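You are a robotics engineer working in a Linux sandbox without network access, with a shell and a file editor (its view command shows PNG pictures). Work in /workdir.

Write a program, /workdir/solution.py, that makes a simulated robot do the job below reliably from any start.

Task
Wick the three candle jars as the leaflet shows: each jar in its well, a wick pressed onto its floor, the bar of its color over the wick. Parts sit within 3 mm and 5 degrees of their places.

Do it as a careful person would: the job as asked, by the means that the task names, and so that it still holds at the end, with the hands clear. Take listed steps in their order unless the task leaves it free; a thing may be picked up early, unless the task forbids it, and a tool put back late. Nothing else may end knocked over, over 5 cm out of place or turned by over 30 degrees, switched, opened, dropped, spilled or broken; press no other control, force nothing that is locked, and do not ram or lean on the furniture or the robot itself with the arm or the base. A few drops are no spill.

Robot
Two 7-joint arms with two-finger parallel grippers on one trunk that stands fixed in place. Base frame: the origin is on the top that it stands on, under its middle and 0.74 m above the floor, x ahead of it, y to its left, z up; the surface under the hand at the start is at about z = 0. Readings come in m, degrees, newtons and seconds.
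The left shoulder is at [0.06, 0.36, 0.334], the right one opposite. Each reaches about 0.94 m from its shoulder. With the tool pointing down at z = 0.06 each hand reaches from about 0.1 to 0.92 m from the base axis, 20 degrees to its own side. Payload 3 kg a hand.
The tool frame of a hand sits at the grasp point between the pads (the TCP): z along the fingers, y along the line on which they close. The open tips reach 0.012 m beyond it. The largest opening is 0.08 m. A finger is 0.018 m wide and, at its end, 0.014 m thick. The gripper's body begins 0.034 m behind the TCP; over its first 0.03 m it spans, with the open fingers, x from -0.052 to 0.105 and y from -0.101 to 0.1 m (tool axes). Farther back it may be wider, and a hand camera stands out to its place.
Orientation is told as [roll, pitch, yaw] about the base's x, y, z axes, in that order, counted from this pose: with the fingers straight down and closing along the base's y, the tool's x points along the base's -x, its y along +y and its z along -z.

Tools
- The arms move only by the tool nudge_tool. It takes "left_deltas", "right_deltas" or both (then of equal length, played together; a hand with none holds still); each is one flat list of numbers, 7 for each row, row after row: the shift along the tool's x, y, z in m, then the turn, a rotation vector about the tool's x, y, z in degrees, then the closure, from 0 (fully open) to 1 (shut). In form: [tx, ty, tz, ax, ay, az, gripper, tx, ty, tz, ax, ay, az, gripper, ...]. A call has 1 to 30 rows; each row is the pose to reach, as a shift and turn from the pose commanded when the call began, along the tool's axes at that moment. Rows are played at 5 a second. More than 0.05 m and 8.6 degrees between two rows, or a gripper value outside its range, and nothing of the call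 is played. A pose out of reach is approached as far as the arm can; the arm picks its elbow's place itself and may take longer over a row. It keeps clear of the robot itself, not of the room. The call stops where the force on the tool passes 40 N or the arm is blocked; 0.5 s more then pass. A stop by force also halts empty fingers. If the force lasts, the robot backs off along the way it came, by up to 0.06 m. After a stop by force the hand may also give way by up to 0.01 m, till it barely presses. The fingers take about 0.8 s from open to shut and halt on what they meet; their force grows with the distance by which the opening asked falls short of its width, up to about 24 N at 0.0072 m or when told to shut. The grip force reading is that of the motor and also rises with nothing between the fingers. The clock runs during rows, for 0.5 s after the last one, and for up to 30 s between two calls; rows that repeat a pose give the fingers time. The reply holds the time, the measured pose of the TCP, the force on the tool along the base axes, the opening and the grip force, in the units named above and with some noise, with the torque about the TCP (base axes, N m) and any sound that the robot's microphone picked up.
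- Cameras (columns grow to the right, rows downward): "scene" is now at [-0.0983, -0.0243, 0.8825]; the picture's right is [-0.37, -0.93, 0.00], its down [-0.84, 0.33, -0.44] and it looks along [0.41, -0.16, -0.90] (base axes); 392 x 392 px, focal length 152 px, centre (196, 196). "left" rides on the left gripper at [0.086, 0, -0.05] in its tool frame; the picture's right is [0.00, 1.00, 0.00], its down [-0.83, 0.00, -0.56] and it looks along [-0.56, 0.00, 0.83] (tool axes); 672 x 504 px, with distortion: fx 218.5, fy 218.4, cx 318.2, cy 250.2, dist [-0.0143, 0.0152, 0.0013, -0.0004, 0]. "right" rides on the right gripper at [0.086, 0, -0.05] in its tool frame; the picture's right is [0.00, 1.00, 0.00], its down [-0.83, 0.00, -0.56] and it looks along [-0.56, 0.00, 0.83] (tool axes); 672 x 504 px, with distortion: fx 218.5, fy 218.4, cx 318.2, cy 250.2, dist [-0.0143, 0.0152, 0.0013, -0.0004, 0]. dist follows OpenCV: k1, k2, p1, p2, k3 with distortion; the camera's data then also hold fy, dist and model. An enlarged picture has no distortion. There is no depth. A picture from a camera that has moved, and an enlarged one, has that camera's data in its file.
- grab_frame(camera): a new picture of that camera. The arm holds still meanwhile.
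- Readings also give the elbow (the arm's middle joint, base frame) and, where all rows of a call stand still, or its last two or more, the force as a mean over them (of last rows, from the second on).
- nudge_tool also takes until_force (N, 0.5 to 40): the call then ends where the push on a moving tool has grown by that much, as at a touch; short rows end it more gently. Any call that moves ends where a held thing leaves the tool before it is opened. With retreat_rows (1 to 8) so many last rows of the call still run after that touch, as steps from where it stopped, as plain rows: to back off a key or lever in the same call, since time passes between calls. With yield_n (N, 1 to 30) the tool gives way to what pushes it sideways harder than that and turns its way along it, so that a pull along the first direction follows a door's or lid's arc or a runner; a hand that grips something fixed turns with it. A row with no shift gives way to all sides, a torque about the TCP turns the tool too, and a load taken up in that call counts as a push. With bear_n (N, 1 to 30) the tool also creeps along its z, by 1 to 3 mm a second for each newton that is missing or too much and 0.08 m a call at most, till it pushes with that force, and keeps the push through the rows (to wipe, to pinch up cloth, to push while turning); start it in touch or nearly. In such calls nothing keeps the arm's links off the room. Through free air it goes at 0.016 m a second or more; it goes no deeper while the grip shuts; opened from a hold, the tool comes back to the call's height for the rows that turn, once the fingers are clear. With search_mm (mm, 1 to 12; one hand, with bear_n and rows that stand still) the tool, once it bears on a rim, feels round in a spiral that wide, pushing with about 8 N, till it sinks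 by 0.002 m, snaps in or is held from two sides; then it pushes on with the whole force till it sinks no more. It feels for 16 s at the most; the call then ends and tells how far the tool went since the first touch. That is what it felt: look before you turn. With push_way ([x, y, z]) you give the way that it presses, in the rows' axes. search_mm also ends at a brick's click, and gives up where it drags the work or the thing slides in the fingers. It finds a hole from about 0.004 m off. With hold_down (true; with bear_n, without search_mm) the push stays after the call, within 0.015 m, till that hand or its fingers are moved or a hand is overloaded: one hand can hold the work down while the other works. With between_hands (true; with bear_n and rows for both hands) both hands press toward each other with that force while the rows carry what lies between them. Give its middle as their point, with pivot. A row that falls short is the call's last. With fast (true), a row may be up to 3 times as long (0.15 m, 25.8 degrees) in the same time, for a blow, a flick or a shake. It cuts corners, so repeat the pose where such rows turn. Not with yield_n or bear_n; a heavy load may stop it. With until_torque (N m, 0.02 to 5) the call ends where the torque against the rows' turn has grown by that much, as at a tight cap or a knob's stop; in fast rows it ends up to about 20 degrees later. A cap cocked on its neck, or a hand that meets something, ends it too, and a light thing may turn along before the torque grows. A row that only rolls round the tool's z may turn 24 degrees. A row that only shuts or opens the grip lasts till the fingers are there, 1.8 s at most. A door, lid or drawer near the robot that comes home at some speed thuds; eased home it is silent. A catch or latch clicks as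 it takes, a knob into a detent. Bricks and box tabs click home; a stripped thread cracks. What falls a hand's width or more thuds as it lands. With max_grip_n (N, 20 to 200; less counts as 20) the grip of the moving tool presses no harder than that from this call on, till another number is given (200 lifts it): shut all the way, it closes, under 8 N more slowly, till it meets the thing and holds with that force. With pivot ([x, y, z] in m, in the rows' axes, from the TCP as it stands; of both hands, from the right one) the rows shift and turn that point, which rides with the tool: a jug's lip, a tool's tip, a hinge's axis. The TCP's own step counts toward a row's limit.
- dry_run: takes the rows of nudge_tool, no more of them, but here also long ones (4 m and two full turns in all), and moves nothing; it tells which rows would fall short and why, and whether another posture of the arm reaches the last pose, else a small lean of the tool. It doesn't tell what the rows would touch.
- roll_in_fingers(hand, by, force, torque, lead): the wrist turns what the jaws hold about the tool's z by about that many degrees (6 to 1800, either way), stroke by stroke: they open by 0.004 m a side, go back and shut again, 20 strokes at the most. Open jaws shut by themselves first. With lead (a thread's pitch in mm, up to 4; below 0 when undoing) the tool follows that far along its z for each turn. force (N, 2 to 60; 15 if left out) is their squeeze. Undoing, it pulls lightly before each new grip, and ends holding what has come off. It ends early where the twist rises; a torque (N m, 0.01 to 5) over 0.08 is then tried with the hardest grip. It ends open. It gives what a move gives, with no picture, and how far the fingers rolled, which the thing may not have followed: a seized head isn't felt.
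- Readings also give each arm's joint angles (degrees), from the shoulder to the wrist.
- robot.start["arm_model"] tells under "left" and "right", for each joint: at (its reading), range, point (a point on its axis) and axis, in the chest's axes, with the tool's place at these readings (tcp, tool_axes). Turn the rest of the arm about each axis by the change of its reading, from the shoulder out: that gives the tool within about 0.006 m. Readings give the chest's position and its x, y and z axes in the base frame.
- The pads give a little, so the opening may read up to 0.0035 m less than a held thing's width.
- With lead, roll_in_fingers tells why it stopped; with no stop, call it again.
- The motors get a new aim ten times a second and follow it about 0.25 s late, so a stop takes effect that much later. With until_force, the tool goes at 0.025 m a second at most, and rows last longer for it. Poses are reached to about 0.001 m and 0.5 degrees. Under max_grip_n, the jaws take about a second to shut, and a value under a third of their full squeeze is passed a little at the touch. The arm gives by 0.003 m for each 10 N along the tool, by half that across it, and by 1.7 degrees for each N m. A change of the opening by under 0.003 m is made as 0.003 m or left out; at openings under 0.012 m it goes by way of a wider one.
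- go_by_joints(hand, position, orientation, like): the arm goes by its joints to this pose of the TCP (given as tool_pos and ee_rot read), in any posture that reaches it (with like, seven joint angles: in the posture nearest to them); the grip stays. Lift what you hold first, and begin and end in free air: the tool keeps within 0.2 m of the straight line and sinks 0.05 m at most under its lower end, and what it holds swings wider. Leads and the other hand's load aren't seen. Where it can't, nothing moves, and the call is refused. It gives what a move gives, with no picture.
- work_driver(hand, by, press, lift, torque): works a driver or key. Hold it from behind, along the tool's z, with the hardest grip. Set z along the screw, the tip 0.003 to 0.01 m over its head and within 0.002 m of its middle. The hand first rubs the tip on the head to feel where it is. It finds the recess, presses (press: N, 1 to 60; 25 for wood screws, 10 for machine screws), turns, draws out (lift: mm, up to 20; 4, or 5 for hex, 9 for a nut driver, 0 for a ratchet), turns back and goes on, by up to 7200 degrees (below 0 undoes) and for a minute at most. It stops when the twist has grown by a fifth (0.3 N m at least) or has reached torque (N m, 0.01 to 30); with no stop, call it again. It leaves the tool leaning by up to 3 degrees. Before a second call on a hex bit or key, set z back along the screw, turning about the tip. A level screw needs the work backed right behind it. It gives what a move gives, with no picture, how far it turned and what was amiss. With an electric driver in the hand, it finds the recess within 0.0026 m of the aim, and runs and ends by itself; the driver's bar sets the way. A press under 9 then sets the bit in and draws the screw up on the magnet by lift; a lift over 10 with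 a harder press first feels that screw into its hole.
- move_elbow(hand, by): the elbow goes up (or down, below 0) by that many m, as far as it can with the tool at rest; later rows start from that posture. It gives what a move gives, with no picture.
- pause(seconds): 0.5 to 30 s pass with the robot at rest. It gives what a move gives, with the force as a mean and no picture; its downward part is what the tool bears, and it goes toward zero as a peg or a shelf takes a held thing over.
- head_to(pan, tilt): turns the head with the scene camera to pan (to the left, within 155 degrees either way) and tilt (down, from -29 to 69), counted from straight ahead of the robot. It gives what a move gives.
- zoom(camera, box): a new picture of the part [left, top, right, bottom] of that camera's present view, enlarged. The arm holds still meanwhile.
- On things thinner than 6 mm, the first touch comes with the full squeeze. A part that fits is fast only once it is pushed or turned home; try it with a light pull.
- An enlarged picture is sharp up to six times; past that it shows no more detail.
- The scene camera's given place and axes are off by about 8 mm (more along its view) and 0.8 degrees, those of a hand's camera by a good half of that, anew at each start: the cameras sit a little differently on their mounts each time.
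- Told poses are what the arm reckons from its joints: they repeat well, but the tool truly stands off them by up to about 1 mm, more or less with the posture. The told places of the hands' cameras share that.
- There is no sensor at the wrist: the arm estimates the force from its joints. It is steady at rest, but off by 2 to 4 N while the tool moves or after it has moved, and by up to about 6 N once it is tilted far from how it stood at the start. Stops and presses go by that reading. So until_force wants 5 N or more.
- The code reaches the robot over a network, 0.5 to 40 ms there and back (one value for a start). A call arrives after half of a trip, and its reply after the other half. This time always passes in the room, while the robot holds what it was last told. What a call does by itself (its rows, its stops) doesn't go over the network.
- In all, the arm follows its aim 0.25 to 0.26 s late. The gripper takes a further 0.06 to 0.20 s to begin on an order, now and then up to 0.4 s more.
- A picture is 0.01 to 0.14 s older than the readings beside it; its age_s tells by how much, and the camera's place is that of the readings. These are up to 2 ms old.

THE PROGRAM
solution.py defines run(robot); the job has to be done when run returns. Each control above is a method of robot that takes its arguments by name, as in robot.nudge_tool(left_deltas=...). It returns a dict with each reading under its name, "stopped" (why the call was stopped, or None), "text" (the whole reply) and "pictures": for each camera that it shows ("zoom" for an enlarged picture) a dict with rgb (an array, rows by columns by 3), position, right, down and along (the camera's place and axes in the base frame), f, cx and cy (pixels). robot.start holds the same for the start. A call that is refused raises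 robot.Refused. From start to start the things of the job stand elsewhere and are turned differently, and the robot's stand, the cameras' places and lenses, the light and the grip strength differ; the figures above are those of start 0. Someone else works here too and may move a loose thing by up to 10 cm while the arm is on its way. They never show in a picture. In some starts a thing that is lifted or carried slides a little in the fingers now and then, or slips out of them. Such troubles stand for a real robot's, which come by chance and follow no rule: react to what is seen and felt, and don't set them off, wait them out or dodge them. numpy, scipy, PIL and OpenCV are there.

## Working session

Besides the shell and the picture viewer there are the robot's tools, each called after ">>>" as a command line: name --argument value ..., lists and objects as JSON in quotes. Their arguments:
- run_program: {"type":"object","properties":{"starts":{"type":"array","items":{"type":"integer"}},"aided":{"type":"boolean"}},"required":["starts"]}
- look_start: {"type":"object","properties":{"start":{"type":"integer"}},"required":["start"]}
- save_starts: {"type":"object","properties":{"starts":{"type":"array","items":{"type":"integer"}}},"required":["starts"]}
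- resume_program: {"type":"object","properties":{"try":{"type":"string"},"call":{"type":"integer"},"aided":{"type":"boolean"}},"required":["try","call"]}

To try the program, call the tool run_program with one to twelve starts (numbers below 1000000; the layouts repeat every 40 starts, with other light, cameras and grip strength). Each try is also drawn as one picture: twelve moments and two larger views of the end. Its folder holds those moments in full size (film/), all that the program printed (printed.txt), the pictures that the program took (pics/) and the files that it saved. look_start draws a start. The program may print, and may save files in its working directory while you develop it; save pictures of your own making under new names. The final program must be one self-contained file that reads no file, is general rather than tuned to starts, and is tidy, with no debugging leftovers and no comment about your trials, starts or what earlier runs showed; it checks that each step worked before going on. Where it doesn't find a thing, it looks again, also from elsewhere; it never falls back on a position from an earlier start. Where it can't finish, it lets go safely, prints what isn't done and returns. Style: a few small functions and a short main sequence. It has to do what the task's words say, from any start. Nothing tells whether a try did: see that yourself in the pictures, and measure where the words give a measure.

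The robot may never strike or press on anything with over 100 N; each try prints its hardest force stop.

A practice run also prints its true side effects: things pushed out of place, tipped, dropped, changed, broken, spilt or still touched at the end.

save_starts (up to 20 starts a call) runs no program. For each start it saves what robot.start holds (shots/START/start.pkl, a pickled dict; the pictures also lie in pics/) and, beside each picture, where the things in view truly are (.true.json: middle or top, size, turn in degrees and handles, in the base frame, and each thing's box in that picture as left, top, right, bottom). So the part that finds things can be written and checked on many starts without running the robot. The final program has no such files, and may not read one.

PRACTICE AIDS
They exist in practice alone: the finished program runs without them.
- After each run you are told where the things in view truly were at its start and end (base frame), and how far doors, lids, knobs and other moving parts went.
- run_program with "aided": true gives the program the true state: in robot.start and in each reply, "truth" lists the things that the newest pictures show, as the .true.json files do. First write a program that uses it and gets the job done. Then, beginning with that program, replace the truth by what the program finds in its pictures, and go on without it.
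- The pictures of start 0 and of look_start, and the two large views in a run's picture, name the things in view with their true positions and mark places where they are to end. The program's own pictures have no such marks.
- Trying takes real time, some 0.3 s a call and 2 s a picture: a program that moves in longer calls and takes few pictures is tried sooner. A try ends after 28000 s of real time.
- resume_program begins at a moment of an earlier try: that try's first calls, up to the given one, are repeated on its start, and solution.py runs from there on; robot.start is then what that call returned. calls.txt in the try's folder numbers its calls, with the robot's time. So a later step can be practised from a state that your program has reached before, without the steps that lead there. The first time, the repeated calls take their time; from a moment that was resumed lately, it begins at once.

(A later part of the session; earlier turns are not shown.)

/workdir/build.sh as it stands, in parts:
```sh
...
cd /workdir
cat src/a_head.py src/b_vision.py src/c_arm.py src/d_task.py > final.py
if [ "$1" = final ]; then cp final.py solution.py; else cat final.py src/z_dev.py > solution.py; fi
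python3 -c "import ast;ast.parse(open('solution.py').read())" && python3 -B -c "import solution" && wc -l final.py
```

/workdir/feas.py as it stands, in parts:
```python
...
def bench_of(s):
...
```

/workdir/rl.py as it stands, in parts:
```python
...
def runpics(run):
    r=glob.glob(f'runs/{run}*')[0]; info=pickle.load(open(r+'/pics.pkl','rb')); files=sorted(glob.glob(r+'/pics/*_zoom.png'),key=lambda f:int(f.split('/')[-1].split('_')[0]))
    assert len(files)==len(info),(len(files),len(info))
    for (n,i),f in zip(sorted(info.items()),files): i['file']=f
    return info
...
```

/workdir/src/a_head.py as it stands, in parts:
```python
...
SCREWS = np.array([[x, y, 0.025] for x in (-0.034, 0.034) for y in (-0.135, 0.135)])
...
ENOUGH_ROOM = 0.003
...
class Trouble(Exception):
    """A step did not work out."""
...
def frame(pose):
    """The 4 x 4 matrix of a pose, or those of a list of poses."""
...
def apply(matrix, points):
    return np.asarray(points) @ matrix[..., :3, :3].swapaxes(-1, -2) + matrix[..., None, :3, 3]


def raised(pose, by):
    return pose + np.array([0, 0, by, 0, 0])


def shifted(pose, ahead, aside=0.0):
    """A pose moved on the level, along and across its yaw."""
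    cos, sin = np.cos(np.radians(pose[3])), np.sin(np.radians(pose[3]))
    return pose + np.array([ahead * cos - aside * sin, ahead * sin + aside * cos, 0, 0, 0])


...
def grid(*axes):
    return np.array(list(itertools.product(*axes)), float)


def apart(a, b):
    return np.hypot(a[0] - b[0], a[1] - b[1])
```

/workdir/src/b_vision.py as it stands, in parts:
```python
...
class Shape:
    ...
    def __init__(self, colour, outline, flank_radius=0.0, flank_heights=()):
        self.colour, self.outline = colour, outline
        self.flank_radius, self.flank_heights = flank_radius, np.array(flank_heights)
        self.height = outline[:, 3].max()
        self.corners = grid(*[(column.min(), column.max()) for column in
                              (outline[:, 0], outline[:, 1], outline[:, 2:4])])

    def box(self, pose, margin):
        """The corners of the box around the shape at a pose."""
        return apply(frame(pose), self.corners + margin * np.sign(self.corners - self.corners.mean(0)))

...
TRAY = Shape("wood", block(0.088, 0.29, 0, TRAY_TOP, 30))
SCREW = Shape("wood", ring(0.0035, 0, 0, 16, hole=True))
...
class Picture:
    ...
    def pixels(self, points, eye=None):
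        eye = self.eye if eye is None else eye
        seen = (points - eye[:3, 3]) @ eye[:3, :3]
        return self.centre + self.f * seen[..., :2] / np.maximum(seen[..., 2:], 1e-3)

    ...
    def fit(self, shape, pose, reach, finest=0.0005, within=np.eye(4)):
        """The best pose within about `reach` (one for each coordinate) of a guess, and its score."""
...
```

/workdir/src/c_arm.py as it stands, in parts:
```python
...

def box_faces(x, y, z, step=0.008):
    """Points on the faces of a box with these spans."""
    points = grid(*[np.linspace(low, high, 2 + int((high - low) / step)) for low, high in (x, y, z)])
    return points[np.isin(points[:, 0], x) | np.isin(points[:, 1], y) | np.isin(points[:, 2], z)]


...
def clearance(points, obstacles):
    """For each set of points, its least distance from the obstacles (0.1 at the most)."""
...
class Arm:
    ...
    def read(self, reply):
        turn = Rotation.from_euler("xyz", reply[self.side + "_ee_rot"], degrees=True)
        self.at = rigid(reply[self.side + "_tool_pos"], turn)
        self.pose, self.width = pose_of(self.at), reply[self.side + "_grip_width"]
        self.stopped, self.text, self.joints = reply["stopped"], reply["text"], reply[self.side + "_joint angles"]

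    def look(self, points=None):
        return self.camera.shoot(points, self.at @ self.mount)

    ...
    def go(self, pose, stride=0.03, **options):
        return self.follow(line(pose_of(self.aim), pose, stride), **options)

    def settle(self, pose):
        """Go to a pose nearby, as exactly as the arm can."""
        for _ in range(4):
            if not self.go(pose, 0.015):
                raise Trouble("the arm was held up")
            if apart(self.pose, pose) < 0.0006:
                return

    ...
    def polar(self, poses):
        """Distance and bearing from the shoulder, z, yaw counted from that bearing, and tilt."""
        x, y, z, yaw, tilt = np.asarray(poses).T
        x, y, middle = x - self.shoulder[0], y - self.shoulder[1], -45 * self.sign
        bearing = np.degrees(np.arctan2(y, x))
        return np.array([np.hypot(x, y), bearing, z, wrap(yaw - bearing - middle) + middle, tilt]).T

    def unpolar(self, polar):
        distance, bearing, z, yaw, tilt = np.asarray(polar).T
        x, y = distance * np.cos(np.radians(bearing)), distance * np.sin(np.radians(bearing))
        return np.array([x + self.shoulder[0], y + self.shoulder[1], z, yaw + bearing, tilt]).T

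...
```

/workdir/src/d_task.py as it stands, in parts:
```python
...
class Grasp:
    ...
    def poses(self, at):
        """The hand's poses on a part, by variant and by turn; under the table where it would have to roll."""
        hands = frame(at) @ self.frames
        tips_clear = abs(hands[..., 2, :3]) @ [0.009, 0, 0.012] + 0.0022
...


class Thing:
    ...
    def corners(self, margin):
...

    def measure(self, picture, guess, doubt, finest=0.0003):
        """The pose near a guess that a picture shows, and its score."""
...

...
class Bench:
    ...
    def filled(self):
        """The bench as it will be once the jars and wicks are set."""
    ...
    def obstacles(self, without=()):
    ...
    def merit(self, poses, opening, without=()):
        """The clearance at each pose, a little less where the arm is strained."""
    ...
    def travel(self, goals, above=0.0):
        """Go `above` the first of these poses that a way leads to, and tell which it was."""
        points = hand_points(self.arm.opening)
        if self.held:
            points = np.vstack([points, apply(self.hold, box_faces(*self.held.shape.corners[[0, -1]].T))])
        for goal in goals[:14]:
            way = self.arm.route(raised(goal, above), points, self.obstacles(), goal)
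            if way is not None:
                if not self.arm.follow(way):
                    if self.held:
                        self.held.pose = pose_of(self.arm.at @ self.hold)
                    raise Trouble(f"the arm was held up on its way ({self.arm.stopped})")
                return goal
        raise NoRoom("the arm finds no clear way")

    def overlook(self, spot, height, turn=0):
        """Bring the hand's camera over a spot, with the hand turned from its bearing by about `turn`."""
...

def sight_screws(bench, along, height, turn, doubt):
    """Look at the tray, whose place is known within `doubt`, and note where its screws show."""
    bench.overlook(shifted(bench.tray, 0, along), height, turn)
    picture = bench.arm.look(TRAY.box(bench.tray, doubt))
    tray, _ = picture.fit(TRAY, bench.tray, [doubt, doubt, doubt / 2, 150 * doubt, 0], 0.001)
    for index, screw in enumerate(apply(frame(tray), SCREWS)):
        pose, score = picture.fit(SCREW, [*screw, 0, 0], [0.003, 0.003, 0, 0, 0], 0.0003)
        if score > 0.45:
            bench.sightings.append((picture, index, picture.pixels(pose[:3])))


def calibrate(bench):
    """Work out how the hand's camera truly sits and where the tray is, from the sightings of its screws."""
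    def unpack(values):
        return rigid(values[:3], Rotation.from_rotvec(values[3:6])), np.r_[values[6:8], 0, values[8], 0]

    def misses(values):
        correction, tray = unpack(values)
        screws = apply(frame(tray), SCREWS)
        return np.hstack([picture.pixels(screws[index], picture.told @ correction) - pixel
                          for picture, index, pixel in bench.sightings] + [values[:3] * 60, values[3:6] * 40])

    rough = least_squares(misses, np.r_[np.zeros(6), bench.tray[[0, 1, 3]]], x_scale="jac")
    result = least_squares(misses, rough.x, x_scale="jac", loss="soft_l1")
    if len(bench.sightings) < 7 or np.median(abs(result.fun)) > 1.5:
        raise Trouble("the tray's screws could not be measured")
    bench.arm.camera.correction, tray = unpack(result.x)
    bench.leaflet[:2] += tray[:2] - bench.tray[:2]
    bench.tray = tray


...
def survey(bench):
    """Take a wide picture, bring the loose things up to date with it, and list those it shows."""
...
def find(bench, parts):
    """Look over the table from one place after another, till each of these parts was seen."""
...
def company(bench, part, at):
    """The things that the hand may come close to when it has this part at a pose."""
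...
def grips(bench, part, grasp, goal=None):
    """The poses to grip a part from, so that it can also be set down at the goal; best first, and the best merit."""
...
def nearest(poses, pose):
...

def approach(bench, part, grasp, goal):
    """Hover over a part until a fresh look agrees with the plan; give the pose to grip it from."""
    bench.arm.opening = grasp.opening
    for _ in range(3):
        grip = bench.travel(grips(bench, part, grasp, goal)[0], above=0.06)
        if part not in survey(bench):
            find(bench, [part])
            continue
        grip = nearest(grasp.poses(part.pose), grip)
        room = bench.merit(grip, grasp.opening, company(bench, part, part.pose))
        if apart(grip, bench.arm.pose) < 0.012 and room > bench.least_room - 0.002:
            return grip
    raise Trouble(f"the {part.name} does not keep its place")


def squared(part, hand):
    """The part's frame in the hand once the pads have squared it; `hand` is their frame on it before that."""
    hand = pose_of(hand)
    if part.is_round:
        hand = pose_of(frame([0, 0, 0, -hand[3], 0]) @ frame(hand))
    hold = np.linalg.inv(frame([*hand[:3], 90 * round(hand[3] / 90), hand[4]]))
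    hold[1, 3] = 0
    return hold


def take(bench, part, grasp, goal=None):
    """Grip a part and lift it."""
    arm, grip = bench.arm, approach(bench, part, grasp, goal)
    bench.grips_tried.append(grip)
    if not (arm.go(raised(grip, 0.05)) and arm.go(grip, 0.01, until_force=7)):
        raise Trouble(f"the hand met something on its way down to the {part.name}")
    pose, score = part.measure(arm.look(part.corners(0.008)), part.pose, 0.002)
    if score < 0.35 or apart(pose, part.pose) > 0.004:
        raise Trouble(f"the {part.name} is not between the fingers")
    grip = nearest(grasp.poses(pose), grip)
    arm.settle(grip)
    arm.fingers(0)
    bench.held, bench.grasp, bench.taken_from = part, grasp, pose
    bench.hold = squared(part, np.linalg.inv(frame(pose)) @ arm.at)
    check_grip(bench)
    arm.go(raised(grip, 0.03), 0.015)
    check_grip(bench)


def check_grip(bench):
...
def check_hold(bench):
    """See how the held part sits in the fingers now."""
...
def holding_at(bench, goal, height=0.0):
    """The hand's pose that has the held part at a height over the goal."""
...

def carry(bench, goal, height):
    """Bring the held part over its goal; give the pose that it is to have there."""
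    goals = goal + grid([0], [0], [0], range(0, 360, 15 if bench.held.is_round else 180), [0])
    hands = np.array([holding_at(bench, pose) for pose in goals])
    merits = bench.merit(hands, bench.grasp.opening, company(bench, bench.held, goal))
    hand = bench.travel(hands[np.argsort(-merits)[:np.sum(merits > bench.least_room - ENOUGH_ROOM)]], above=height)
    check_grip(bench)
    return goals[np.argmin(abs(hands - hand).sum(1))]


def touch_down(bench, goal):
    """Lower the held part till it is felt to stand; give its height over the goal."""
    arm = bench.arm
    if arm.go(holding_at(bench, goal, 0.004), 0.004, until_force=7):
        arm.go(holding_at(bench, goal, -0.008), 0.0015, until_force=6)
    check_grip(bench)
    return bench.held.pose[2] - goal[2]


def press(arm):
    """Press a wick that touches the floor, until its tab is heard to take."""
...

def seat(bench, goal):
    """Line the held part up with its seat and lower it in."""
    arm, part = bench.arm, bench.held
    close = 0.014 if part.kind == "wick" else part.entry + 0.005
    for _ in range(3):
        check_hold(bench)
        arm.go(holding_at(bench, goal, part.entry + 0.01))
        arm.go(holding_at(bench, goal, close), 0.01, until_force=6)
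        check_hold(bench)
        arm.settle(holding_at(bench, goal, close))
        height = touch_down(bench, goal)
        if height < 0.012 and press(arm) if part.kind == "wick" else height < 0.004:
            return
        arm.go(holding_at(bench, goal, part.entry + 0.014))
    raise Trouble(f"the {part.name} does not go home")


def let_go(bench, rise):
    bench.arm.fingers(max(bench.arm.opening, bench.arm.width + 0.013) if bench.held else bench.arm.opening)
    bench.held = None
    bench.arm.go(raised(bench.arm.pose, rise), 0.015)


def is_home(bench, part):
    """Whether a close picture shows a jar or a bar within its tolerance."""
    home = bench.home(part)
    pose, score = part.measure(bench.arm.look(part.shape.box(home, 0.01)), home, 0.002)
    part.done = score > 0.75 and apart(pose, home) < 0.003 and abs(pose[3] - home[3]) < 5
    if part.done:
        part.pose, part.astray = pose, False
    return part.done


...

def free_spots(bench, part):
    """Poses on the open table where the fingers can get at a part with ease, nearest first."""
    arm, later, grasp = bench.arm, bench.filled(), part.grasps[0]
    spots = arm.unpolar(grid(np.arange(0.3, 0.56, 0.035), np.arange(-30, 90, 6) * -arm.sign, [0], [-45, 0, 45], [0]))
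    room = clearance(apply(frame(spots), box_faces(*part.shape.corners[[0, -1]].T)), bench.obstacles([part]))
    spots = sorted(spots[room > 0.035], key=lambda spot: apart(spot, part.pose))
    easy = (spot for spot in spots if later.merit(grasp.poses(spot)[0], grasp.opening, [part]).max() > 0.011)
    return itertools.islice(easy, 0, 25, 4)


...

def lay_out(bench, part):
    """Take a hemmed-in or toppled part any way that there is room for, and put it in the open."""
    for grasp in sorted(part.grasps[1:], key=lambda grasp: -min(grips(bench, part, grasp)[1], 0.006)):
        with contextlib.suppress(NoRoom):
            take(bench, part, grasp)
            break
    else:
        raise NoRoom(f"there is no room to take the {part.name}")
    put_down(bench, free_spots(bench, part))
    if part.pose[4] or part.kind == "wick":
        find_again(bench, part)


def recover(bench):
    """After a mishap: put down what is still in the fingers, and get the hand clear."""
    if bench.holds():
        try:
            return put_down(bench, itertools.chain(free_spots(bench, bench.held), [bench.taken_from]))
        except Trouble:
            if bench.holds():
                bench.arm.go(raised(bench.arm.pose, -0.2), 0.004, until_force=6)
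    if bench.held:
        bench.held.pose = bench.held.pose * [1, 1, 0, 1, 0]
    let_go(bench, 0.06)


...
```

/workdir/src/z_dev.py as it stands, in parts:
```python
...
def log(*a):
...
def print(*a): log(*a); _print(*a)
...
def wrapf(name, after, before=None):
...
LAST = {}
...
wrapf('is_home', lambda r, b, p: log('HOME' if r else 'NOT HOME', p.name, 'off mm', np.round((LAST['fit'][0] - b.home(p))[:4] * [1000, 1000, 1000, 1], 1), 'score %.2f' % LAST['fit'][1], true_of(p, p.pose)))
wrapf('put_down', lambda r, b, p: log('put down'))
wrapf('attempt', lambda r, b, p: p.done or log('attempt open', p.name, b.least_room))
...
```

```bash
cd /workdir; cp -r src src_v023; python3 - <<'E'
p='src/d_task.py'; s=open(p).read()
def rep(old,new):
    global s
    assert s.count(old)==1,old
    s=s.replace(old,new)
def repf(start,end,new):
    global s
    a=s.index(start); b=s.index(end,a); s=s[:a]+new+s[b:]
repf('def sight_screws(','def calibrate(','''def screws_shown(picture, tray):
    """Each screw that a picture shows near its place on the tray: its index, that place, and where it shows."""
    for index, screw in enumerate(apply(frame(tray), SCREWS)):
        pose, score = picture.fit(SCREW, [*screw, 0, 0], [0.003, 0.003, 0, 0, 0], 0.0003)
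        if score > 0.45:
            yield index, screw, pose[:3]


def sight_screws(bench, along, height, turn, doubt):
    """Look at the tray, whose place is known within `doubt`, and note where its screws show."""
    bench.overlook(shifted(bench.tray, 0, along), height, turn)
    picture = bench.arm.look(TRAY.box(bench.tray, doubt))
    tray, _ = picture.fit(TRAY, bench.tray, [doubt, doubt, doubt / 2, 150 * doubt, 0], 0.001)
    bench.sightings += [(picture, index, picture.pixels(shown)) for index, _, shown in screws_shown(picture, tray)]


def tray_shift(bench):
    """How far the tray seems to have moved, since the arm reckons its place differently in each posture."""
    picture = bench.arm.look(TRAY.box(bench.tray, 0.004))
    shifts = [shown - screw for _, screw, shown in screws_shown(picture, bench.tray)]
    return np.r_[np.median([*shifts, np.zeros(3)][:max(2, len(shifts))], 0), 0, 0]


''')
repf('def approach(','def squared(','''def sighted(bench, part):
    """The pose that a close picture shows for a part; None if it is not where it was."""
    pose, score = part.measure(bench.arm.look(part.corners(0.008)), part.pose, 0.002)
    return pose if score > (0.3 if part.out_of_socket else 0.45) and apart(pose, part.pose) < 0.004 else None


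def approach(bench, part, grasp, goal):
    """Hover over a part until two fresh looks agree with the plan; give the pose to grip it from."""
    bench.arm.opening = grasp.opening
    for _ in range(4):
        grip = bench.travel(grips(bench, part, grasp, goal)[0], above=0.06)
        if part not in survey(bench):
            find(bench, [part])
            continue
        grip = nearest(grasp.poses(part.pose), grip)
        room = bench.merit(grip, grasp.opening, company(bench, part, part.pose))
        if (apart(grip, bench.arm.pose) < 0.012 and room > bench.least_room - 0.002
                and bench.arm.go(raised(grip, 0.05)) and sighted(bench, part) is not None):
            return grip
    raise Trouble(f"the {part.name} does not keep its place")


''')
rep('''    if not (arm.go(raised(grip, 0.05)) and arm.go(grip, 0.01, until_force=7)):
        raise Trouble(f"the hand met something on its way down to the {part.name}")
    pose, score = part.measure(arm.look(part.corners(0.008)), part.pose, 0.002)
    if score < 0.35 or apart(pose, part.pose) > 0.004:
''','''    if not arm.go(grip, 0.01, until_force=7):
        raise Trouble(f"the hand met something on its way down to the {part.name}")
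    pose = sighted(bench, part)
    if pose is None:
''')
rep('''    bench.held, bench.grasp, bench.taken_from = part, grasp, pose
    bench.hold = squared(part, np.linalg.inv(frame(pose)) @ arm.at)
    check_grip(bench)
''','''    bench.held, bench.grasp, bench.hold = part, grasp, squared(part, np.linalg.inv(frame(pose)) @ arm.at)
    check_grip(bench)
    bench.taken_from = part.pose
''')
repf('def carry(','def touch_down(','''def carry(bench, goals, height):
    """Bring the held part over the best of these poses, and tell which it was."""
    hands = holding_at(bench, goals)
    merits = bench.merit(hands, bench.grasp.opening, company(bench, bench.held, goals[0]))
    hand = bench.travel(hands[np.argsort(-merits)[:np.sum(merits > bench.least_room - ENOUGH_ROOM)]], above=height)
    check_grip(bench)
    return goals[np.argmin(abs(hands - hand).sum(1))]


''')
repf('def seat(','def let_go(','''def seat(bench, home):
    """Line the held part up with its seat and lower it in; where it catches, try a little to each side."""
    arm, part = bench.arm, bench.held
    close, home = 0.014 if part.kind == "wick" else part.entry + 0.005, home + tray_shift(bench)
    for ahead, aside in ((0, 0), (0.0012, 0), (-0.0006, 0.001), (-0.0006, -0.001)):
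        goal = shifted(home, ahead, aside)
        check_hold(bench)
        arm.go(holding_at(bench, goal, part.entry + 0.01))
        arm.go(holding_at(bench, goal, close), 0.01, until_force=6)
        check_hold(bench)
        arm.settle(holding_at(bench, goal, close))
        height = touch_down(bench, goal)
        if height < 0.012 and press(arm) if part.kind == "wick" else height < 0.004:
            return
        arm.go(holding_at(bench, goal, part.entry + 0.014))
    raise Trouble(f"the {part.name} does not go home")


''')
rep('''    home = bench.home(part)
    pose, score = part.measure(bench.arm.look(part.shape.box(home, 0.01)), home, 0.002)
''','''    home = bench.home(part) + tray_shift(bench)
    pose, score = part.measure(bench.arm.look(part.shape.box(home, 0.01)), home, 0.002)
''')
rep('''    home = bench.home(part)
    take(bench, part, part.grasps[0], home)
    seat(bench, carry(bench, home, part.entry + (0.012 if part.kind == "jar" else 0.016)))
''','''    home, turns = bench.home(part), grid([0], [0], [0], range(0, 360, 15 if part.is_round else 180), [0])
    take(bench, part, part.grasps[0], home)
    seat(bench, carry(bench, home + turns, part.entry + (0.012 if part.kind == "jar" else 0.016)))
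''')
repf('def free_spots(','def lay_out(','''def best_lean(bench):
    """The tilt to put the held part down at: the nearest to upright from which it tips onto its foot or its side."""
    tilts = np.array((-26, 48) if bench.held.kind == "bar" else (-35, 60)) - holding_at(bench, np.zeros(5))[4]
    lean = np.clip(0, *tilts)
    return np.clip(np.sign(lean) * 90 * ((abs(lean) + 64) // 90), *tilts)


def free_spots(bench, lean):
    """Poses on the open table where the held part can be put at a lean and be taken again with ease; nearest first."""
    arm, part, later, stance = bench.arm, bench.held, bench.filled(), 90 * round(lean / 90)
    spots = arm.unpolar(grid(np.arange(0.3, 0.56, 0.035), np.arange(-30, 90, 6) * -arm.sign,
                             [part.shape.resting(lean)], range(0, 360, 45), [lean]))
    spots = spots[clearance(apply(frame(spots), part.shape.surface), bench.obstacles()) > 0.035]
    spots = spots[bench.merit(holding_at(bench, spots), bench.grasp.opening) > 0.007]
    for grasp, spot in itertools.product(part.grasps, sorted(spots, key=lambda spot: apart(spot, part.pose))):
        resting = [*spot[:2], part.shape.resting(stance), spot[3], stance]
        if later.merit(grasp.poses(resting), grasp.opening).max() > 0.011:
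            yield spot


def put_down(bench):
    """Put the held part on the open table, or else back where it was."""
    spots = list(itertools.islice(free_spots(bench, best_lean(bench)), 0, 42, 3))
    for goals in filter(len, (spots, [bench.taken_from])):
        with contextlib.suppress(NoRoom):
            goal = carry(bench, np.array(goals), 0.03)
            touch_down(bench, goal)
            bench.held.pose = goal
            return let_go(bench, 0.06)
    raise Trouble(f"there is no room to put the {bench.held.name} down")


''')
rep("    put_down(bench, free_spots(bench, part))\n","    put_down(bench)\n")
rep("            return put_down(bench, itertools.chain(free_spots(bench, bench.held), [bench.taken_from]))","            return put_down(bench)")
rep("apply(self.hold, box_faces(*self.held.shape.corners[[0, -1]].T))","apply(self.hold, self.held.shape.surface)")
open(p,'w').write(s)

p='src/c_arm.py'; s=open(p).read()
a=s.index('def box_faces('); b=s.index('PALM =')
bf=s[a:b]; s=s[:a]+s[b:]
open(p,'w').write(s)
p='src/a_head.py'; s=open(p).read()
rep("def apart(",bf+"def apart(")
open(p,'w').write(s)
p='src/b_vision.py'; s=open(p).read()
rep('''                              (outline[:, 0], outline[:, 1], outline[:, 2:4])])
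''','''                              (outline[:, 0], outline[:, 1], outline[:, 2:4])])
        self.surface = box_faces(*self.corners[[0, -1]].T)
''')
open(p,'w').write(s)
p='src/z_dev.py'; s=open(p).read()
rep("wrapf('put_down', lambda r, b, p: log('put down'))","wrapf('put_down', lambda r, b: log('put down', b.arm.pose))\nwrapf('sighted', lambda r, b, p: log('sighted' if r is not None else 'NOT SIGHTED', p.name, 'score %.2f' % LAST['fit'][1]))\nwrapf('tray_shift', lambda r, b: log('tray shift', r[:2] * 1000))")
open(p,'w').write(s)
E
./build.sh; cat > t41.py <<'E'
from feas import *
import time
for s in (27,6,36):
  b=bench_of(s); f=b.filled()
  for p in b.jars+b.wicks: p.pose=b.home(p); p.done=True
  for part,grasp,var,pose in ((b.bars[0],4,0,[.46,-.256*-b.arm.sign,.015,149,180]),(b.bars[0],5,2,[.46,-.256*-b.arm.sign,.015,149,180]),(b.bars[0],2,0,[.46,-.256*-b.arm.sign,.01,149,90]),(b.jars[2],1,0,[.46,-.256*-b.arm.sign,.0285,149,90]),(b.jars[2],0,1,[.46,-.256*-b.arm.sign,0,149,0]),(b.wicks[2],1,0,[.46,-.256*-b.arm.sign,.01,149,95])):
    g=part.grasps[grasp]; b.held,b.grasp=part,g; b.hold=squared(part,g.frames[var,0]); old=part.pose; part.pose=np.array(pose,float)
    t=time.time(); lean=best_lean(b); sp=list(itertools.islice(free_spots(b,lean),0,42,3))
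    print(s,part.name,grasp,'lean',lean,len(sp),'%.1fs'%(time.time()-t),*[f"{apart(q,part.pose):.2f}/{b.arm.polar(holding_at(b,q))[3]:.0f}" for q in sp])
    part.pose=old
E
python3 t41.py
```

```text
1214 final.py
27 orange bar 4 lean 107.0 14 3.9s 0.26/-90 0.29/-45 0.30/0 0.31/0 0.32/0 0.34/45 0.38/0 0.19/90 0.23/90 0.23/45 0.26/90 0.26/90 0.27/-45 0.27/90
27 orange bar 5 lean 180.0 14 3.0s 0.19/44 0.22/-89 0.23/-89 0.26/-89 0.26/-44 0.26/-45 0.27/-89 0.29/0 0.29/-44 0.29/-89 0.30/-89 0.30/180 0.31/0 0.31/-89
27 orange bar 2 lean 17.000000000000007 14 1.1s 0.02/-91 0.09/45 0.15/-91 0.19/-91 0.22/135 0.23/-45 0.23/135 0.26/180 0.26/45 0.26/180 0.26/180 0.27/45 0.27/180 0.28/91
27 blue jar 1 lean 17.0 14 5.1s 0.03/88 0.03/-88 0.07/-88 0.11/-88 0.11/180 0.15/133 0.15/-43 0.19/180 0.23/-87 0.23/180 0.23/43 0.23/180 0.26/43 0.26/180
27 blue jar 0 lean 0.0 14 7.1s 0.02/45 0.03/45 0.03/180 0.07/0 0.07/135 0.07/-45 0.08/90 0.08/-45 0.11/90 0.11/-90 0.15/45 0.15/180 0.19/0 0.19/135
27 blue wick 1 lean 22.0 14 5.2s 0.02/-88 0.04/44 0.07/-88 0.08/-88 0.11/-88 0.15/-88 0.19/88 0.19/134 0.19/133 0.23/133 0.23/134 0.23/44 0.23/-88 0.24/88
6 orange bar 4 lean 107.0 14 3.5s 0.07/90 0.15/-90 0.19/90 0.19/90 0.20/-45 0.22/90 0.23/-45 0.23/-90 0.24/-45 0.25/90 0.26/-45 0.26/0 0.27/90 0.28/45
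6 orange bar 5 lean 180.0 14 3.6s 0.02/45 0.10/45 0.11/-89 0.13/0 0.15/0 0.15/-45 0.15/0 0.15/-89 0.17/45 0.18/0 0.19/44 0.19/89 0.19/90 0.20/45
6 orange bar 2 lean 17.000000000000007 14 1.0s 0.02/91 0.03/-135 0.06/-180 0.07/-91 0.07/-91 0.09/-90 0.11/91 0.11/-180 0.11/-45 0.11/-135 0.13/-180 0.15/-135 0.15/-91 0.15/91
6 blue jar 1 lean 17.0 14 4.8s 0.02/-133 0.03/-133 0.03/-133 0.04/-133 0.07/-180 0.07/88 0.07/-88 0.08/-87 0.11/88 0.11/-88 0.11/-133 0.11/87 0.11/-87 0.13/-133
6 blue jar 0 lean 0.0 14 6.9s 0.02/45 0.03/45 0.03/-135 0.03/0 0.03/-180 0.03/-45 0.07/90 0.07/-90 0.07/45 0.07/-135 0.08/0 0.08/-180 0.08/-45 0.11/90
6 blue wick 1 lean 22.0 14 5.9s 0.02/88 0.02/-88 0.03/-180 0.03/88 0.04/44 0.06/-88 0.07/88 0.07/88 0.07/-88 0.08/-180 0.09/-88 0.10/-88 0.11/-134 0.11/-180
36 orange bar 4 lean 107.0 13 5.9s 0.13/-90 0.09/90 0.13/-90 0.15/90 0.18/45 0.23/-45 0.29/90 0.30/-90 0.31/-45 0.34/-45 0.45/45 0.47/90 0.52/45
36 orange bar 5 lean 180.0 14 4.2s 0.07/-45 0.13/0 0.13/-45 0.15/-45 0.19/90 0.29/0 0.33/0 0.37/45 0.39/45 0.40/-44 0.43/0 0.45/0 0.51/-89 0.03/45
36 orange bar 2 lean 17.000000000000007 14 1.5s 0.07/135 0.09/90 0.13/180 0.15/90 0.15/135 0.18/45 0.23/135 0.29/91 0.29/-46 0.30/-45 0.33/136 0.33/180 0.34/-45 0.37/135
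36 blue jar 1 lean 17.0 14 7.0s 0.03/-88 0.09/88 0.09/-88 0.13/88 0.13/-88 0.15/134 0.15/-44 0.15/43 0.17/88 0.17/-88 0.18/134 0.18/-44 0.19/87 0.19/-43
36 blue jar 0 lean 0.0 14 4.4s 0.03/0 0.03/135 0.03/-45 0.07/90 0.07/-45 0.09/90 0.09/-90 0.13/45 0.13/180 0.15/0 0.15/135 0.15/-45 0.15/180 0.15/45
36 blue wick 1 lean 22.0 14 3.4s 0.03/134 0.06/44 0.07/180 0.09/134 0.09/-44 0.13/44 0.13/180 0.15/89 0.15/-44 0.15/-44 0.15/180 0.18/44 0.19/89 0.19/-44
```

>>> run_program --starts '[21,27,36]' --aided true

```text
start 21: the program ran to its end; ended at 455 s after 380 calls; force stops 0; side effects: none; picture: runs/024_start21/film.png
truly, at the start (base frame, m): orange candle jar middle [0.466, -0.317, 0.023], turned -80.0 degrees; orange centering bar middle [0.685, -0.373, 0.008], turned -56.0 degrees; green candle jar middle [0.14, -0.038, 0.029], turned 113.0 degrees; green centering bar middle [0.661, -0.489, 0.008], turned 151.0 degrees; blue candle jar middle [0.341, -0.213, 0.035], turned -83.0 degrees; blue centering bar middle [0.633, -0.574, 0.008], turned 123.0 degrees; wick middle [0.424, -0.515, 0.052], turned -27.0 degrees; wick middle [0.472, -0.54, 0.052], turned -27.0 degrees; wick middle [0.521, -0.565, 0.052], turned -27.0 degrees; leaflet middle [0.477, -0.073, 0.133], turned -46.0 degrees; wick holder middle [0.472, -0.54, 0.007], turned -27.0 degrees
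truly, at the end (base frame, m): orange candle jar middle [0.238, -0.221, 0.033], turned -66.0 degrees; orange centering bar middle [0.238, -0.22, 0.057], turned -45.0 degrees; green candle jar middle [0.302, -0.284, 0.039], turned 38.0 degrees; green centering bar middle [0.302, -0.284, 0.069], turned 135.0 degrees; blue candle jar middle [0.371, -0.353, 0.045], turned -113.0 degrees; blue centering bar middle [0.37, -0.353, 0.081], turned 135.0 degrees; wick middle [0.371, -0.353, 0.063], turned 3.0 degrees; wick middle [0.238, -0.221, 0.063], turned 48.0 degrees; wick middle [0.302, -0.284, 0.063], turned 18.0 degrees; wick holder middle [0.472, -0.54, 0.007], turned -27.0 degrees; leaflet middle [0.477, -0.073, 0.133], turned -46.0 degrees
Trying again: the arm finds no clear way.
Trying again: the orange bar is not between the fingers.
All three jars are wicked.

start 27: the program ran to its end; ended at 367 s after 319 calls; force stops 0; side effects: none; picture: runs/024_start27/film.png
truly, at the start (base frame, m): orange candle jar middle [0.421, -0.247, 0.023], turned 157.0 degrees; orange centering bar middle [0.529, -0.302, 0.008], turned 53.0 degrees; green candle jar middle [0.301, -0.129, 0.029], turned -171.0 degrees; green centering bar middle [0.737, -0.329, 0.008], turned 141.0 degrees; blue candle jar middle [0.129, -0.063, 0.035], turned 19.0 degrees; blue centering bar middle [0.653, -0.328, 0.008], turned 102.0 degrees; wick middle [0.55, -0.43, 0.052], turned -67.0 degrees; wick middle [0.571, -0.481, 0.052], turned -67.0 degrees; wick middle [0.593, -0.531, 0.052], turned -67.0 degrees; leaflet middle [0.533, -0.037, 0.133], turned -48.0 degrees; wick holder middle [0.571, -0.481, 0.007], turned -67.0 degrees
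truly, at the end (base frame, m): orange candle jar middle [0.238, -0.222, 0.033], turned -155.0 degrees; orange centering bar middle [0.238, -0.222, 0.057], turned -45.0 degrees; green candle jar middle [0.303, -0.284, 0.039], turned 160.0 degrees; green centering bar middle [0.302, -0.285, 0.069], turned 135.0 degrees; blue candle jar middle [0.371, -0.353, 0.045], turned 4.0 degrees; blue centering bar middle [0.371, -0.353, 0.081], turned 135.0 degrees; wick middle [0.371, -0.353, 0.063], turned -52.0 degrees; wick middle [0.238, -0.222, 0.063], turned -6.0 degrees; wick middle [0.303, -0.284, 0.063], turned -37.0 degrees; wick holder middle [0.571, -0.481, 0.007], turned -67.0 degrees; leaflet middle [0.533, -0.037, 0.133], turned -48.0 degrees
All three jars are wicked.

start 36: the program ran to its end; ended at 332 s after 285 calls; force stops 0; side effects: none; picture: runs/024_start36/film.png
truly, at the start (base frame, m): orange candle jar middle [0.178, -0.133, 0.023], turned -154.0 degrees; orange centering bar middle [0.734, -0.229, 0.008], turned 60.0 degrees; green candle jar middle [0.118, -0.045, 0.029], turned 63.0 degrees; green centering bar middle [0.411, -0.232, 0.008], turned 76.0 degrees; blue candle jar middle [0.346, -0.117, 0.035], turned -175.0 degrees; blue centering bar middle [0.661, -0.444, 0.008], turned -156.0 degrees; wick middle [0.435, -0.497, 0.052], turned -30.0 degrees; wick middle [0.483, -0.524, 0.052], turned -30.0 degrees; wick middle [0.53, -0.551, 0.052], turned -30.0 degrees; leaflet middle [0.547, -0.056, 0.133], turned -44.0 degrees; wick holder middle [0.483, -0.524, 0.007], turned -30.0 degrees
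truly, at the end (base frame, m): orange candle jar middle [0.238, -0.221, 0.033], turned 163.0 degrees; orange centering bar middle [0.239, -0.221, 0.057], turned -45.0 degrees; green candle jar middle [0.302, -0.284, 0.039], turned 78.0 degrees; green centering bar middle [0.302, -0.285, 0.069], turned 135.0 degrees; blue candle jar middle [0.371, -0.353, 0.045], turned 140.0 degrees; blue centering bar middle [0.371, -0.354, 0.081], turned -45.0 degrees; wick middle [0.371, -0.354, 0.063], turned -16.0 degrees; wick middle [0.302, -0.284, 0.063], turned 1.0 degrees; wick holder middle [0.483, -0.524, 0.007], turned -30.0 degrees; leaflet middle [0.547, -0.056, 0.133], turned -44.0 degrees
All three jars are wicked.
```

```bash
cd /workdir; grep -v "calib\|survey\|until_force" runs/024_start21/log.txt | sed 's/  */ /g; s/ hold \[.*//; s/ at \[.*//' | cut -c1-170 | awk '/dry/{n++; if(n>2) next} !/dry/{n=0} {print}' | head -48; echo ...; grep -A1 -B6 "NOT SIGHTED" runs/024_start21/log.txt | cut -c1-200; for s in 21 27 36; do grep -h "tray shift" runs/024_start$s/log.txt | sed 's/.*shift//' | python3 -c "
import sys,numpy as np
print([tuple(np.round([float(x) for x in l.strip(' []\n').split()],1).tolist()) for l in sys.stdin])"; grep -h sighted runs/024_start$s/log.txt | awk '{printf "%s %s, ",$5,$7}'; echo; tail -1 runs/024_start$s/log.txt; done
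```

```text
[6 9s] tray (array([ 0.3143, -0.3012, 0. , 44.9375, 0. ]), np.float32(0.50472605)) leaflet (array([ 0.4138, -0.1519, 0. , 43.625 , 0. ]), np.float32(0.6219404))
[37 48s] tray [ 0.3055 -0.2893 0. 224.8018 0. ]
[42 56s] sighted green jar score 0.95
[42 56s] grip green jar [ 0.1416 -0.0405 0.048 0. 48. ] polar [ 0.3298 75.6812 0.048 -75.6812 48. ] merit 0.011891853649962458
[44 59s] sighted green jar score 0.93
[49 64s] taken green jar [ 0.1414 -0.0409 0.0306 -0.0258 -0.1001] score 0.93 e[ 1.3 -2.9 30.1] w 0.0506
[52 68s] tray shift [-0.5625 -2.0625]
[53 68s] hold slide [-0.0004 0.0004 -0.001 0. 0.5 ] score 0.92 e[-0.9 -1.9 -0.4]
[56 70s] hold slide [-0. 0. -0.0005 0. 0. ] score 0.92 e[-1.6 -2.7 -1.3] TILT 1
[59 75s] seated, off mm [-0.8 -2.2 -0.2]
[62 77s] tray shift [-0.6094 -1.1484]
[63 77s] HOME green jar off mm [-0.2 -1.6 0. 0. ] score 0.96 e[-1.2 -2.4 -0.5]
[68 85s] sighted blue jar score 0.93
[68 85s] grip blue jar [ 0.3413 -0.2142 0.06 30. 30. ] polar [ 0.3168 27.4051 0.06 2.5949 30. ] merit 0.013999057406040783
[70 87s] sighted blue jar score 0.90
[75 92s] taken blue jar [ 0.3407 -0.2144 0.0301 29.9498 0. ] score 0.90 e[-0.3 -1.4 29.6] w 0.057
[78 94s] tray shift [ 0.0469 -0.0938]
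[79 94s] hold slide [0.0004 0. 0. 0. 0. ] score 0.86 e[-0. -1.1 -0.1]
[82 97s] hold slide [-0.0002 0.0008 -0.0005 0. 0. ] score 0.87 e[-0.6 -0.9 -1.1]
[86 103s] seated, off mm [-0.4 0.4 -0.2]
[89 105s] tray shift [-0.1406 0.2344]
[90 105s] HOME blue jar off mm [-0.2 0. 0. 0. ] score 0.93 e[ 0.2 -0.5 -0.5]
[95 110s] sighted orange jar score 0.91
[95 110s] grip orange jar [ 0.4655 -0.3181 0.036 45. 30. ] polar [ 0.4077 5.9044 0.036 39.0956 30. ] merit 0.01193603639412192
[97 112s] sighted orange jar score 0.90
[101 116s] taken orange jar [ 0.4648 -0.3189 0.0302 45.3 -0. ] score 0.90 e[-1.2 -1.9 29.7] w 0.0442
[104 119s] tray shift [-0.2344 0.1406]
[105 119s] hold slide [0.0004 0.0004 0. 0. 0. ] score 0.85 e[-0.5 -0.3 0. ]
[108 122s] hold slide [-0.0004 0. 0. 0. 0. ] score 0.84 e[-0.7 -0.6 -0.4]
[111 126s] seated, off mm [-0.5 0.1 0.2]
[114 129s] tray shift [-0.5625 0.0469]
[115 129s] HOME orange jar off mm [0.1 0.4 0. 0. ] score 0.87 e[-0.3 -0.5 -0.5]
[120 135s] sighted green wick score 0.61
[120 135s] grip green wick [ 0.521 -0.5672 0.088 -30. 30. ] polar [ 0.5054 -24.2022 0.088 -5.7978 30. ] merit 0.013995295606745407
[122 138s] sighted green wick score 0.60
[126 142s] taken green wick [ 0.5214 -0.5673 0.036 -30.05 0.1002] score 0.60 e[ 0.5 -2.3 29.3] w 0.0026
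[129 146s] tray shift [-0.2344 0.7969]
[130 146s] hold slide [-0.0008 0.0004 0.001 0. 1. ] score 0.91 e[ 0.4 -0.7 0.1]
[133 150s] hold slide [-0.0003 0. -0.001 0. 0.5 ] score 0.90 e[ 0.5 0. -0.5] TILT 1
[136 153s] seated, off mm [-0.2 0.4 0.9]
[143 160s] sighted orange wick score 0.76
[143 160s] grip orange wick [ 0.4721 -0.542 0.088 -30. 30. ] polar [ 0.4505 -23.8265 0.088 -6.1735 30. ] merit 0.01399466634413713
[145 163s] sighted orange wick score 0.94
[149 167s] taken orange wick [ 0.4722 -0.5418 0.036 -30.15 -0.0998] score 0.94 e[ 0.1 -1.7 29.3] w 0.0026
[152 171s] tray shift [-0.5156 0.0938]
[153 171s] hold slide [-0.0012 -0.0004 -0.0005 0. 1. ] score 0.94 e[ 1. -0.5 -1.2]
[156 175s] hold slide [ 0.0006 0.0004 -0.001 0. 0. ] score 0.94 e[ 1. 0.2 -1.8] TILT 1
[161 181s] seated, off mm [ 0.1 0.5 -1.1]
...
[245 290s] examined True orange bar [   0.5551   -0.4805    0.0106 -103.1188  -90.3873] views 3 score 0.94 e[ 0.8 -2.2  0.5]y-0.1 TILT 90
[245 290s] made room [   0.5551   -0.4805    0.0106 -103.1188  -90.3873]
[245 290s] attempt open orange bar 0.001
[249 301s] survey [ 0.558  -0.4674  0.0816] wick holder e[-0.6 -5.6  0. ]y-1.6 | orange bar e[ 1.6 -4.7  0.5]y-0.3 TILT 90 | green bar e[ 7.5 -9.2 -0.5]y-0.1 | blue bar e[  4.8 -12.5  -0.5]y0.1
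[251 302s] sighted orange bar score 0.79
[251 302s] grip orange bar [   0.5589   -0.4702    0.0214 -103.2751  -24.3873] polar [  0.5109 -12.4603   0.0214 -90.8148 -24.3873] merit 0.00968821285269442
[253 305s] NOT SIGHTED orange bar score 0.78
[253 305s] Trying again: the orange bar is not between the fingers.
[(-0.6, -2.1), (-0.6, -1.1), (0.0, -0.1), (-0.1, 0.2), (-0.2, 0.1), (-0.6, 0.0), (-0.2, 0.8), (-0.5, 0.1), (-0.3, 0.6), (-0.5, 1.2), (-0.8, 0.8), (-0.6, 0.8), (-0.8, 0.4), (-0.3, 0.7), (-0.4, 0.2), (-0.3, -0.1), (0.2, -0.0), (0.1, 0.0)]
jar 0.95, jar 0.93, jar 0.93, jar 0.90, jar 0.91, jar 0.90, wick 0.61, wick 0.60, wick 0.76, wick 0.94, wick 0.78, wick 0.94, bar 1.00, bar 0.99, bar 0.75, bar 0.70, bar 0.79, bar 0.94, bar 0.95, bar 0.97, bar 0.97, bar 0.76, bar 0.73, bar 1.00, bar 0.99, 
[380 455s] end real 706 s, cpu 90 s j3 66.8 j5 63.3
[(-0.1, -0.1), (-0.4, 0.1), (0.0, 0.0), (-0.3, 0.1), (-0.0, 0.0), (0.0, 0.0), (0.0, 0.1), (-0.1, 0.0), (0.0, -0.0), (-0.1, -0.1), (-0.3, -0.0), (-0.0, 0.0), (0.0, 0.1), (0.2, 0.1), (-0.1, 0.1), (0.1, -0.3), (-0.0, 0.0), (-0.2, -0.2)]
jar 0.83, jar 0.78, jar 0.92, jar 0.90, jar 0.89, jar 0.86, wick 0.82, wick 0.75, wick 0.81, wick 0.80, wick 0.79, wick 0.78, bar 0.99, bar 0.96, bar 0.95, bar 0.91, bar 0.96, bar 0.98, bar 1.00, bar 1.00, bar 0.97, bar 0.95, 
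[319 367s] end real 611 s, cpu 61 s j3 50.6 j5 107.9
[(-0.3, 0.2), (-0.3, -0.1), (-0.1, -0.2), (-0.7, -0.4), (-0.1, 0.2), (-0.1, 0.0), (-0.3, 0.0), (-0.5, -0.4), (0.0, -0.2), (-0.0, 0.2), (-0.5, -0.3), (-0.2, -0.4), (-0.2, 0.2), (-0.4, -0.8), (-0.7, -0.8), (0.0, -0.2), (0.0, -0.0), (0.0, -0.1)]
jar 0.89, jar 0.84, jar 0.92, jar 0.89, jar 0.88, jar 0.84, wick 0.75, wick 0.66, wick 0.78, wick 0.94, wick 0.78, wick 0.93, bar 1.00, bar 1.00, bar 0.98, bar 0.96, bar 0.97, bar 0.99, bar 0.98, bar 0.95, 
[285 332s] end real 574 s, cpu 59 s j3 46.4 j5 54.0
```

```bash
cd /workdir; grep -v "calib\|hold slide\|tray shift\|sighted" runs/024_start21/log.txt | sed 's/  */ /g; s/ hold \[.*//; s/ at \[.*//' | cut -c1-230 | awk '/dry/{n++; if(n>2) next} !/dry/{n=0} {print}' | awk '/taken blue wick/{f=1} f' | head -42; python3 - <<'E'
from rl import *
I=runpics('024_start21'); print([k for k in I if 185<k<300])
E
```

```text
[174 195s] taken blue wick [ 0.4232 -0.5164 0.0359 -30.2988 0. ] score 0.94 e[-0.8 -1.4 29.2] w 0.0026
[184 206s] nudge {'until_force': 6} [0.3706, -0.3545, 0.1002] [-0.1, 29.8, -0.4] w 0.0026 F [-1.6, -1.4, 2.5] [] the force on the tool changed by as much
[185 208s] nudge {'until_force': 10} [0.3709, -0.355, 0.0994] [0.0, 29.7, -0.3] w 0.0026 F [0.3, -1.0, 1.5] ['heard: snap'] the force on the tool changed by as much
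[185 208s] seated, off mm [ 0.7 -0. 0.1]
[190 214s] survey [ 0.6871 -0.3723 0.0782] orange bar e[ 0.9 -1.5 -0.5]y0.5 | green bar e[ 1. -2.3 -0.5]y0.2 | blue bar e[ 0.6 -4.3 -0.5]y0.0
[192 216s] grip orange bar [ 0.69 -0.3717 0.018 34.4688 39. ] polar [ 0.6301 -1.0623 0.018 35.531 39. ] merit 0.001721851696763935
[197 222s] taken orange bar [ 0.6866 -0.3728 0.0299 34.4896 0.3003] score 0.99 e[ 1.6 0.3 29.4]y0.5 w 0.0579
[197 222s] Trying again: the arm finds no clear way.
[201 232s] nudge {'until_force': 6} [0.6096, -0.3601, 0.0171] [-0.2, 38.8, 0.1] w 0.0579 F [0.5, -0.8, 3.4] [] the force on the tool changed by as much
[203 235s] put down [ 0.6095 -0.3606 0.0776 0.125 38.7002]
[206 237s] survey [ 0.7185 -0.3593 0.2193] wick holder e[-0.2 -2.3 0. ]y-0.5 | green bar e[ 0.3 -2.4 -0.5]y0.2 | blue bar e[ 0.2 -3.2 -0.5]y-0.0 | orange bar e[ 1.2 -1.4 7.7]y0.7
[215 246s] examined True orange bar [ 0.604 -0.3608 0.0151 0.0837 179.4409] views 3 score 0.92 e[-1. -2.8 -0.4]y0.1
[218 254s] survey [ 0.6096 -0.3605 0.0779] wick holder e[ 0.6 -1.7 0. ]y-0.7 | orange bar e[ 1.9 1.9 -0.4]y-1.0
[220 255s] grip orange bar [ 0.6127 -0.3562 0.0182 -1.0101 46.4409] polar [ 0.5527 0.3986 0.0182 -1.4087 46.4409] merit 0.011744793842016845
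[227 263s] taken orange bar [ 0.6051 -0.3559 0.045 0.2725 179.4409] score 0.70 e[ 0.2 2.1 29.5]y0.3 w 0.0579
[231 274s] nudge {'until_force': 7} [0.559, -0.4641, 0.0242] [0.0, -26.2, -102.4] w 0.0579 F [-1.0, 1.6, 1.7] [] the force on the tool changed by as much
[233 276s] put down [ 0.5583 -0.4641 0.0839 -102.2563 -25.9 ]
[236 281s] survey [ 0.6696 -0.4901 0.2202] wick holder e[ 0.3 -3.1 -0. ]y-0.3 | green bar e[ 0.7 -3.2 -0.5]y-0.1 | blue bar e[ 0.2 -3.8 -0.5]y-0.2 | orange bar e[ 1.4 -2. 3.1]y0.3 TILT 90
[245 290s] examined True orange bar [ 0.5551 -0.4805 0.0106 -103.1188 -90.3873] views 3 score 0.94 e[ 0.8 -2.2 0.5]y-0.1 TILT 90
[245 290s] made room [ 0.5551 -0.4805 0.0106 -103.1188 -90.3873]
[245 290s] attempt open orange bar 0.001
[249 301s] survey [ 0.558 -0.4674 0.0816] wick holder e[-0.6 -5.6 0. ]y-1.6 | orange bar e[ 1.6 -4.7 0.5]y-0.3 TILT 90 | green bar e[ 7.5 -9.2 -0.5]y-0.1 | blue bar e[ 4.8 -12.5 -0.5]y0.1
[251 302s] grip orange bar [ 0.5589 -0.4702 0.0214 -103.2751 -24.3873] polar [ 0.5109 -12.4603 0.0214 -90.8148 -24.3873] merit 0.00968821285269442
[253 305s] NOT SIGHTED orange bar score 0.78
[253 305s] Trying again: the orange bar is not between the fingers.
[258 312s] survey [ 0.6655 -0.5103 0.2201] wick holder e[-0.1 -2.7 0. ]y-0.5 | green bar e[ 0.5 -2.8 -0.5]y0.1 | blue bar e[ 0.2 -3.4 -0.5]y0.1 | orange bar e[ 0.9 -1.3 2.5]y0.3 TILT 90
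[267 320s] examined True orange bar [ 0.5549 -0.4805 0.0106 77.0768 90.8367] views 3 score 0.95 e[ 0.6 -2.2 0.5]y0.1 TILT 90
[270 329s] survey [ 0.6634 -0.4884 0.0783] wick holder e[-1.1 -2.2 0. ]y-0.5 | orange bar e[-0.5 -0.3 0.5]y0.9 TILT 90 | green bar e[ 0.3 -1.6 -0.5]y0.3 | blue bar e[-0.2 -2.9 -0.5]y0.1
[272 330s] grip green bar [ 0.6632 -0.4871 0.018 61.3125 30. ] polar [ 0.6164 -11.8945 0.018 73.207 30. ] merit 0.013287868799630542
[277 336s] taken green bar [ 0.6615 -0.4905 0.0293 61.4502 -0.0001] score 0.95 e[ 0.5 -1.5 28.8]y0.5 w 0.064
[287 351s] nudge {'until_force': 6} [0.3052, -0.2811, 0.0766] [0.1, 29.9, 44.9] w 0.064 F [-0.5, 0.2, 4.3] [] the force on the tool changed by as much
[287 351s] seated, off mm [-0.4 1.7 -0.3]
[291 353s] HOME green bar off mm [-0.6 1.4 0. -0.1] score 0.92 e[-0.6 -0.3 -0.5]y-0.3
[294 358s] survey [ 0.6351 -0.5765 0.0775] wick holder e[-0.1 -1.6 0. ]y-0.2 | orange bar e[ 0.8 -1.6 0.5]y0.2 TILT 90 | blue bar e[ 1.1 -2. -0.5]y0.5
[296 359s] grip blue bar [ 0.6374 -0.5738 0.018 33.5156 30. ] polar [ 0.6157 -20.3207 0.018 53.8363 30. ] merit 0.013605660837992585
[301 365s] taken blue bar [ 0.6331 -0.5754 0.0308 33.6 0.0001] score 0.97 e[ 0.1 -1.4 30.3]y0.6 w 0.0701
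[311 378s] nudge {'until_force': 6} [0.3735, -0.3504, 0.0889] [0.2, 30.1, 45.0] w 0.0701 F [-0.6, 0.7, 3.9] [] the force on the tool changed by as much
[311 378s] seated, off mm [-0.4 0.8 0. ]
[315 380s] HOME blue bar off mm [-1.2 1. 0. -0.2] score 0.96 e[-0.9 -0.6 -0.5]y-0.4
[318 384s] survey [ 0.5573 -0.4678 0.0787] wick holder e[-0.2 -1.3 0. ]y-0.4 | orange bar e[-0.3 0.4 0.5]y0.6 TILT 90
[320 385s] grip orange bar [ 0.557 -0.4651 0.0186 77.5925 47.8367] polar [ 0.5079 -11.9424 0.0186 89.5348 47.8367] merit 0.005168812953460899
[325 391s] taken orange bar [ 0.5547 -0.4784 0.0409 77.1256 91.2368] score 0.73 e[ 0.4 -0.1 30.7]y0.1 TILT 90 w 0.0579
[190, 192, 194, 206, 209, 212, 215, 218, 220, 222, 236, 239, 242, 245, 249, 251, 253, 258, 261, 264, 267, 270, 272, 274, 280, 281, 284, 290, 291, 294, 296, 298]
```

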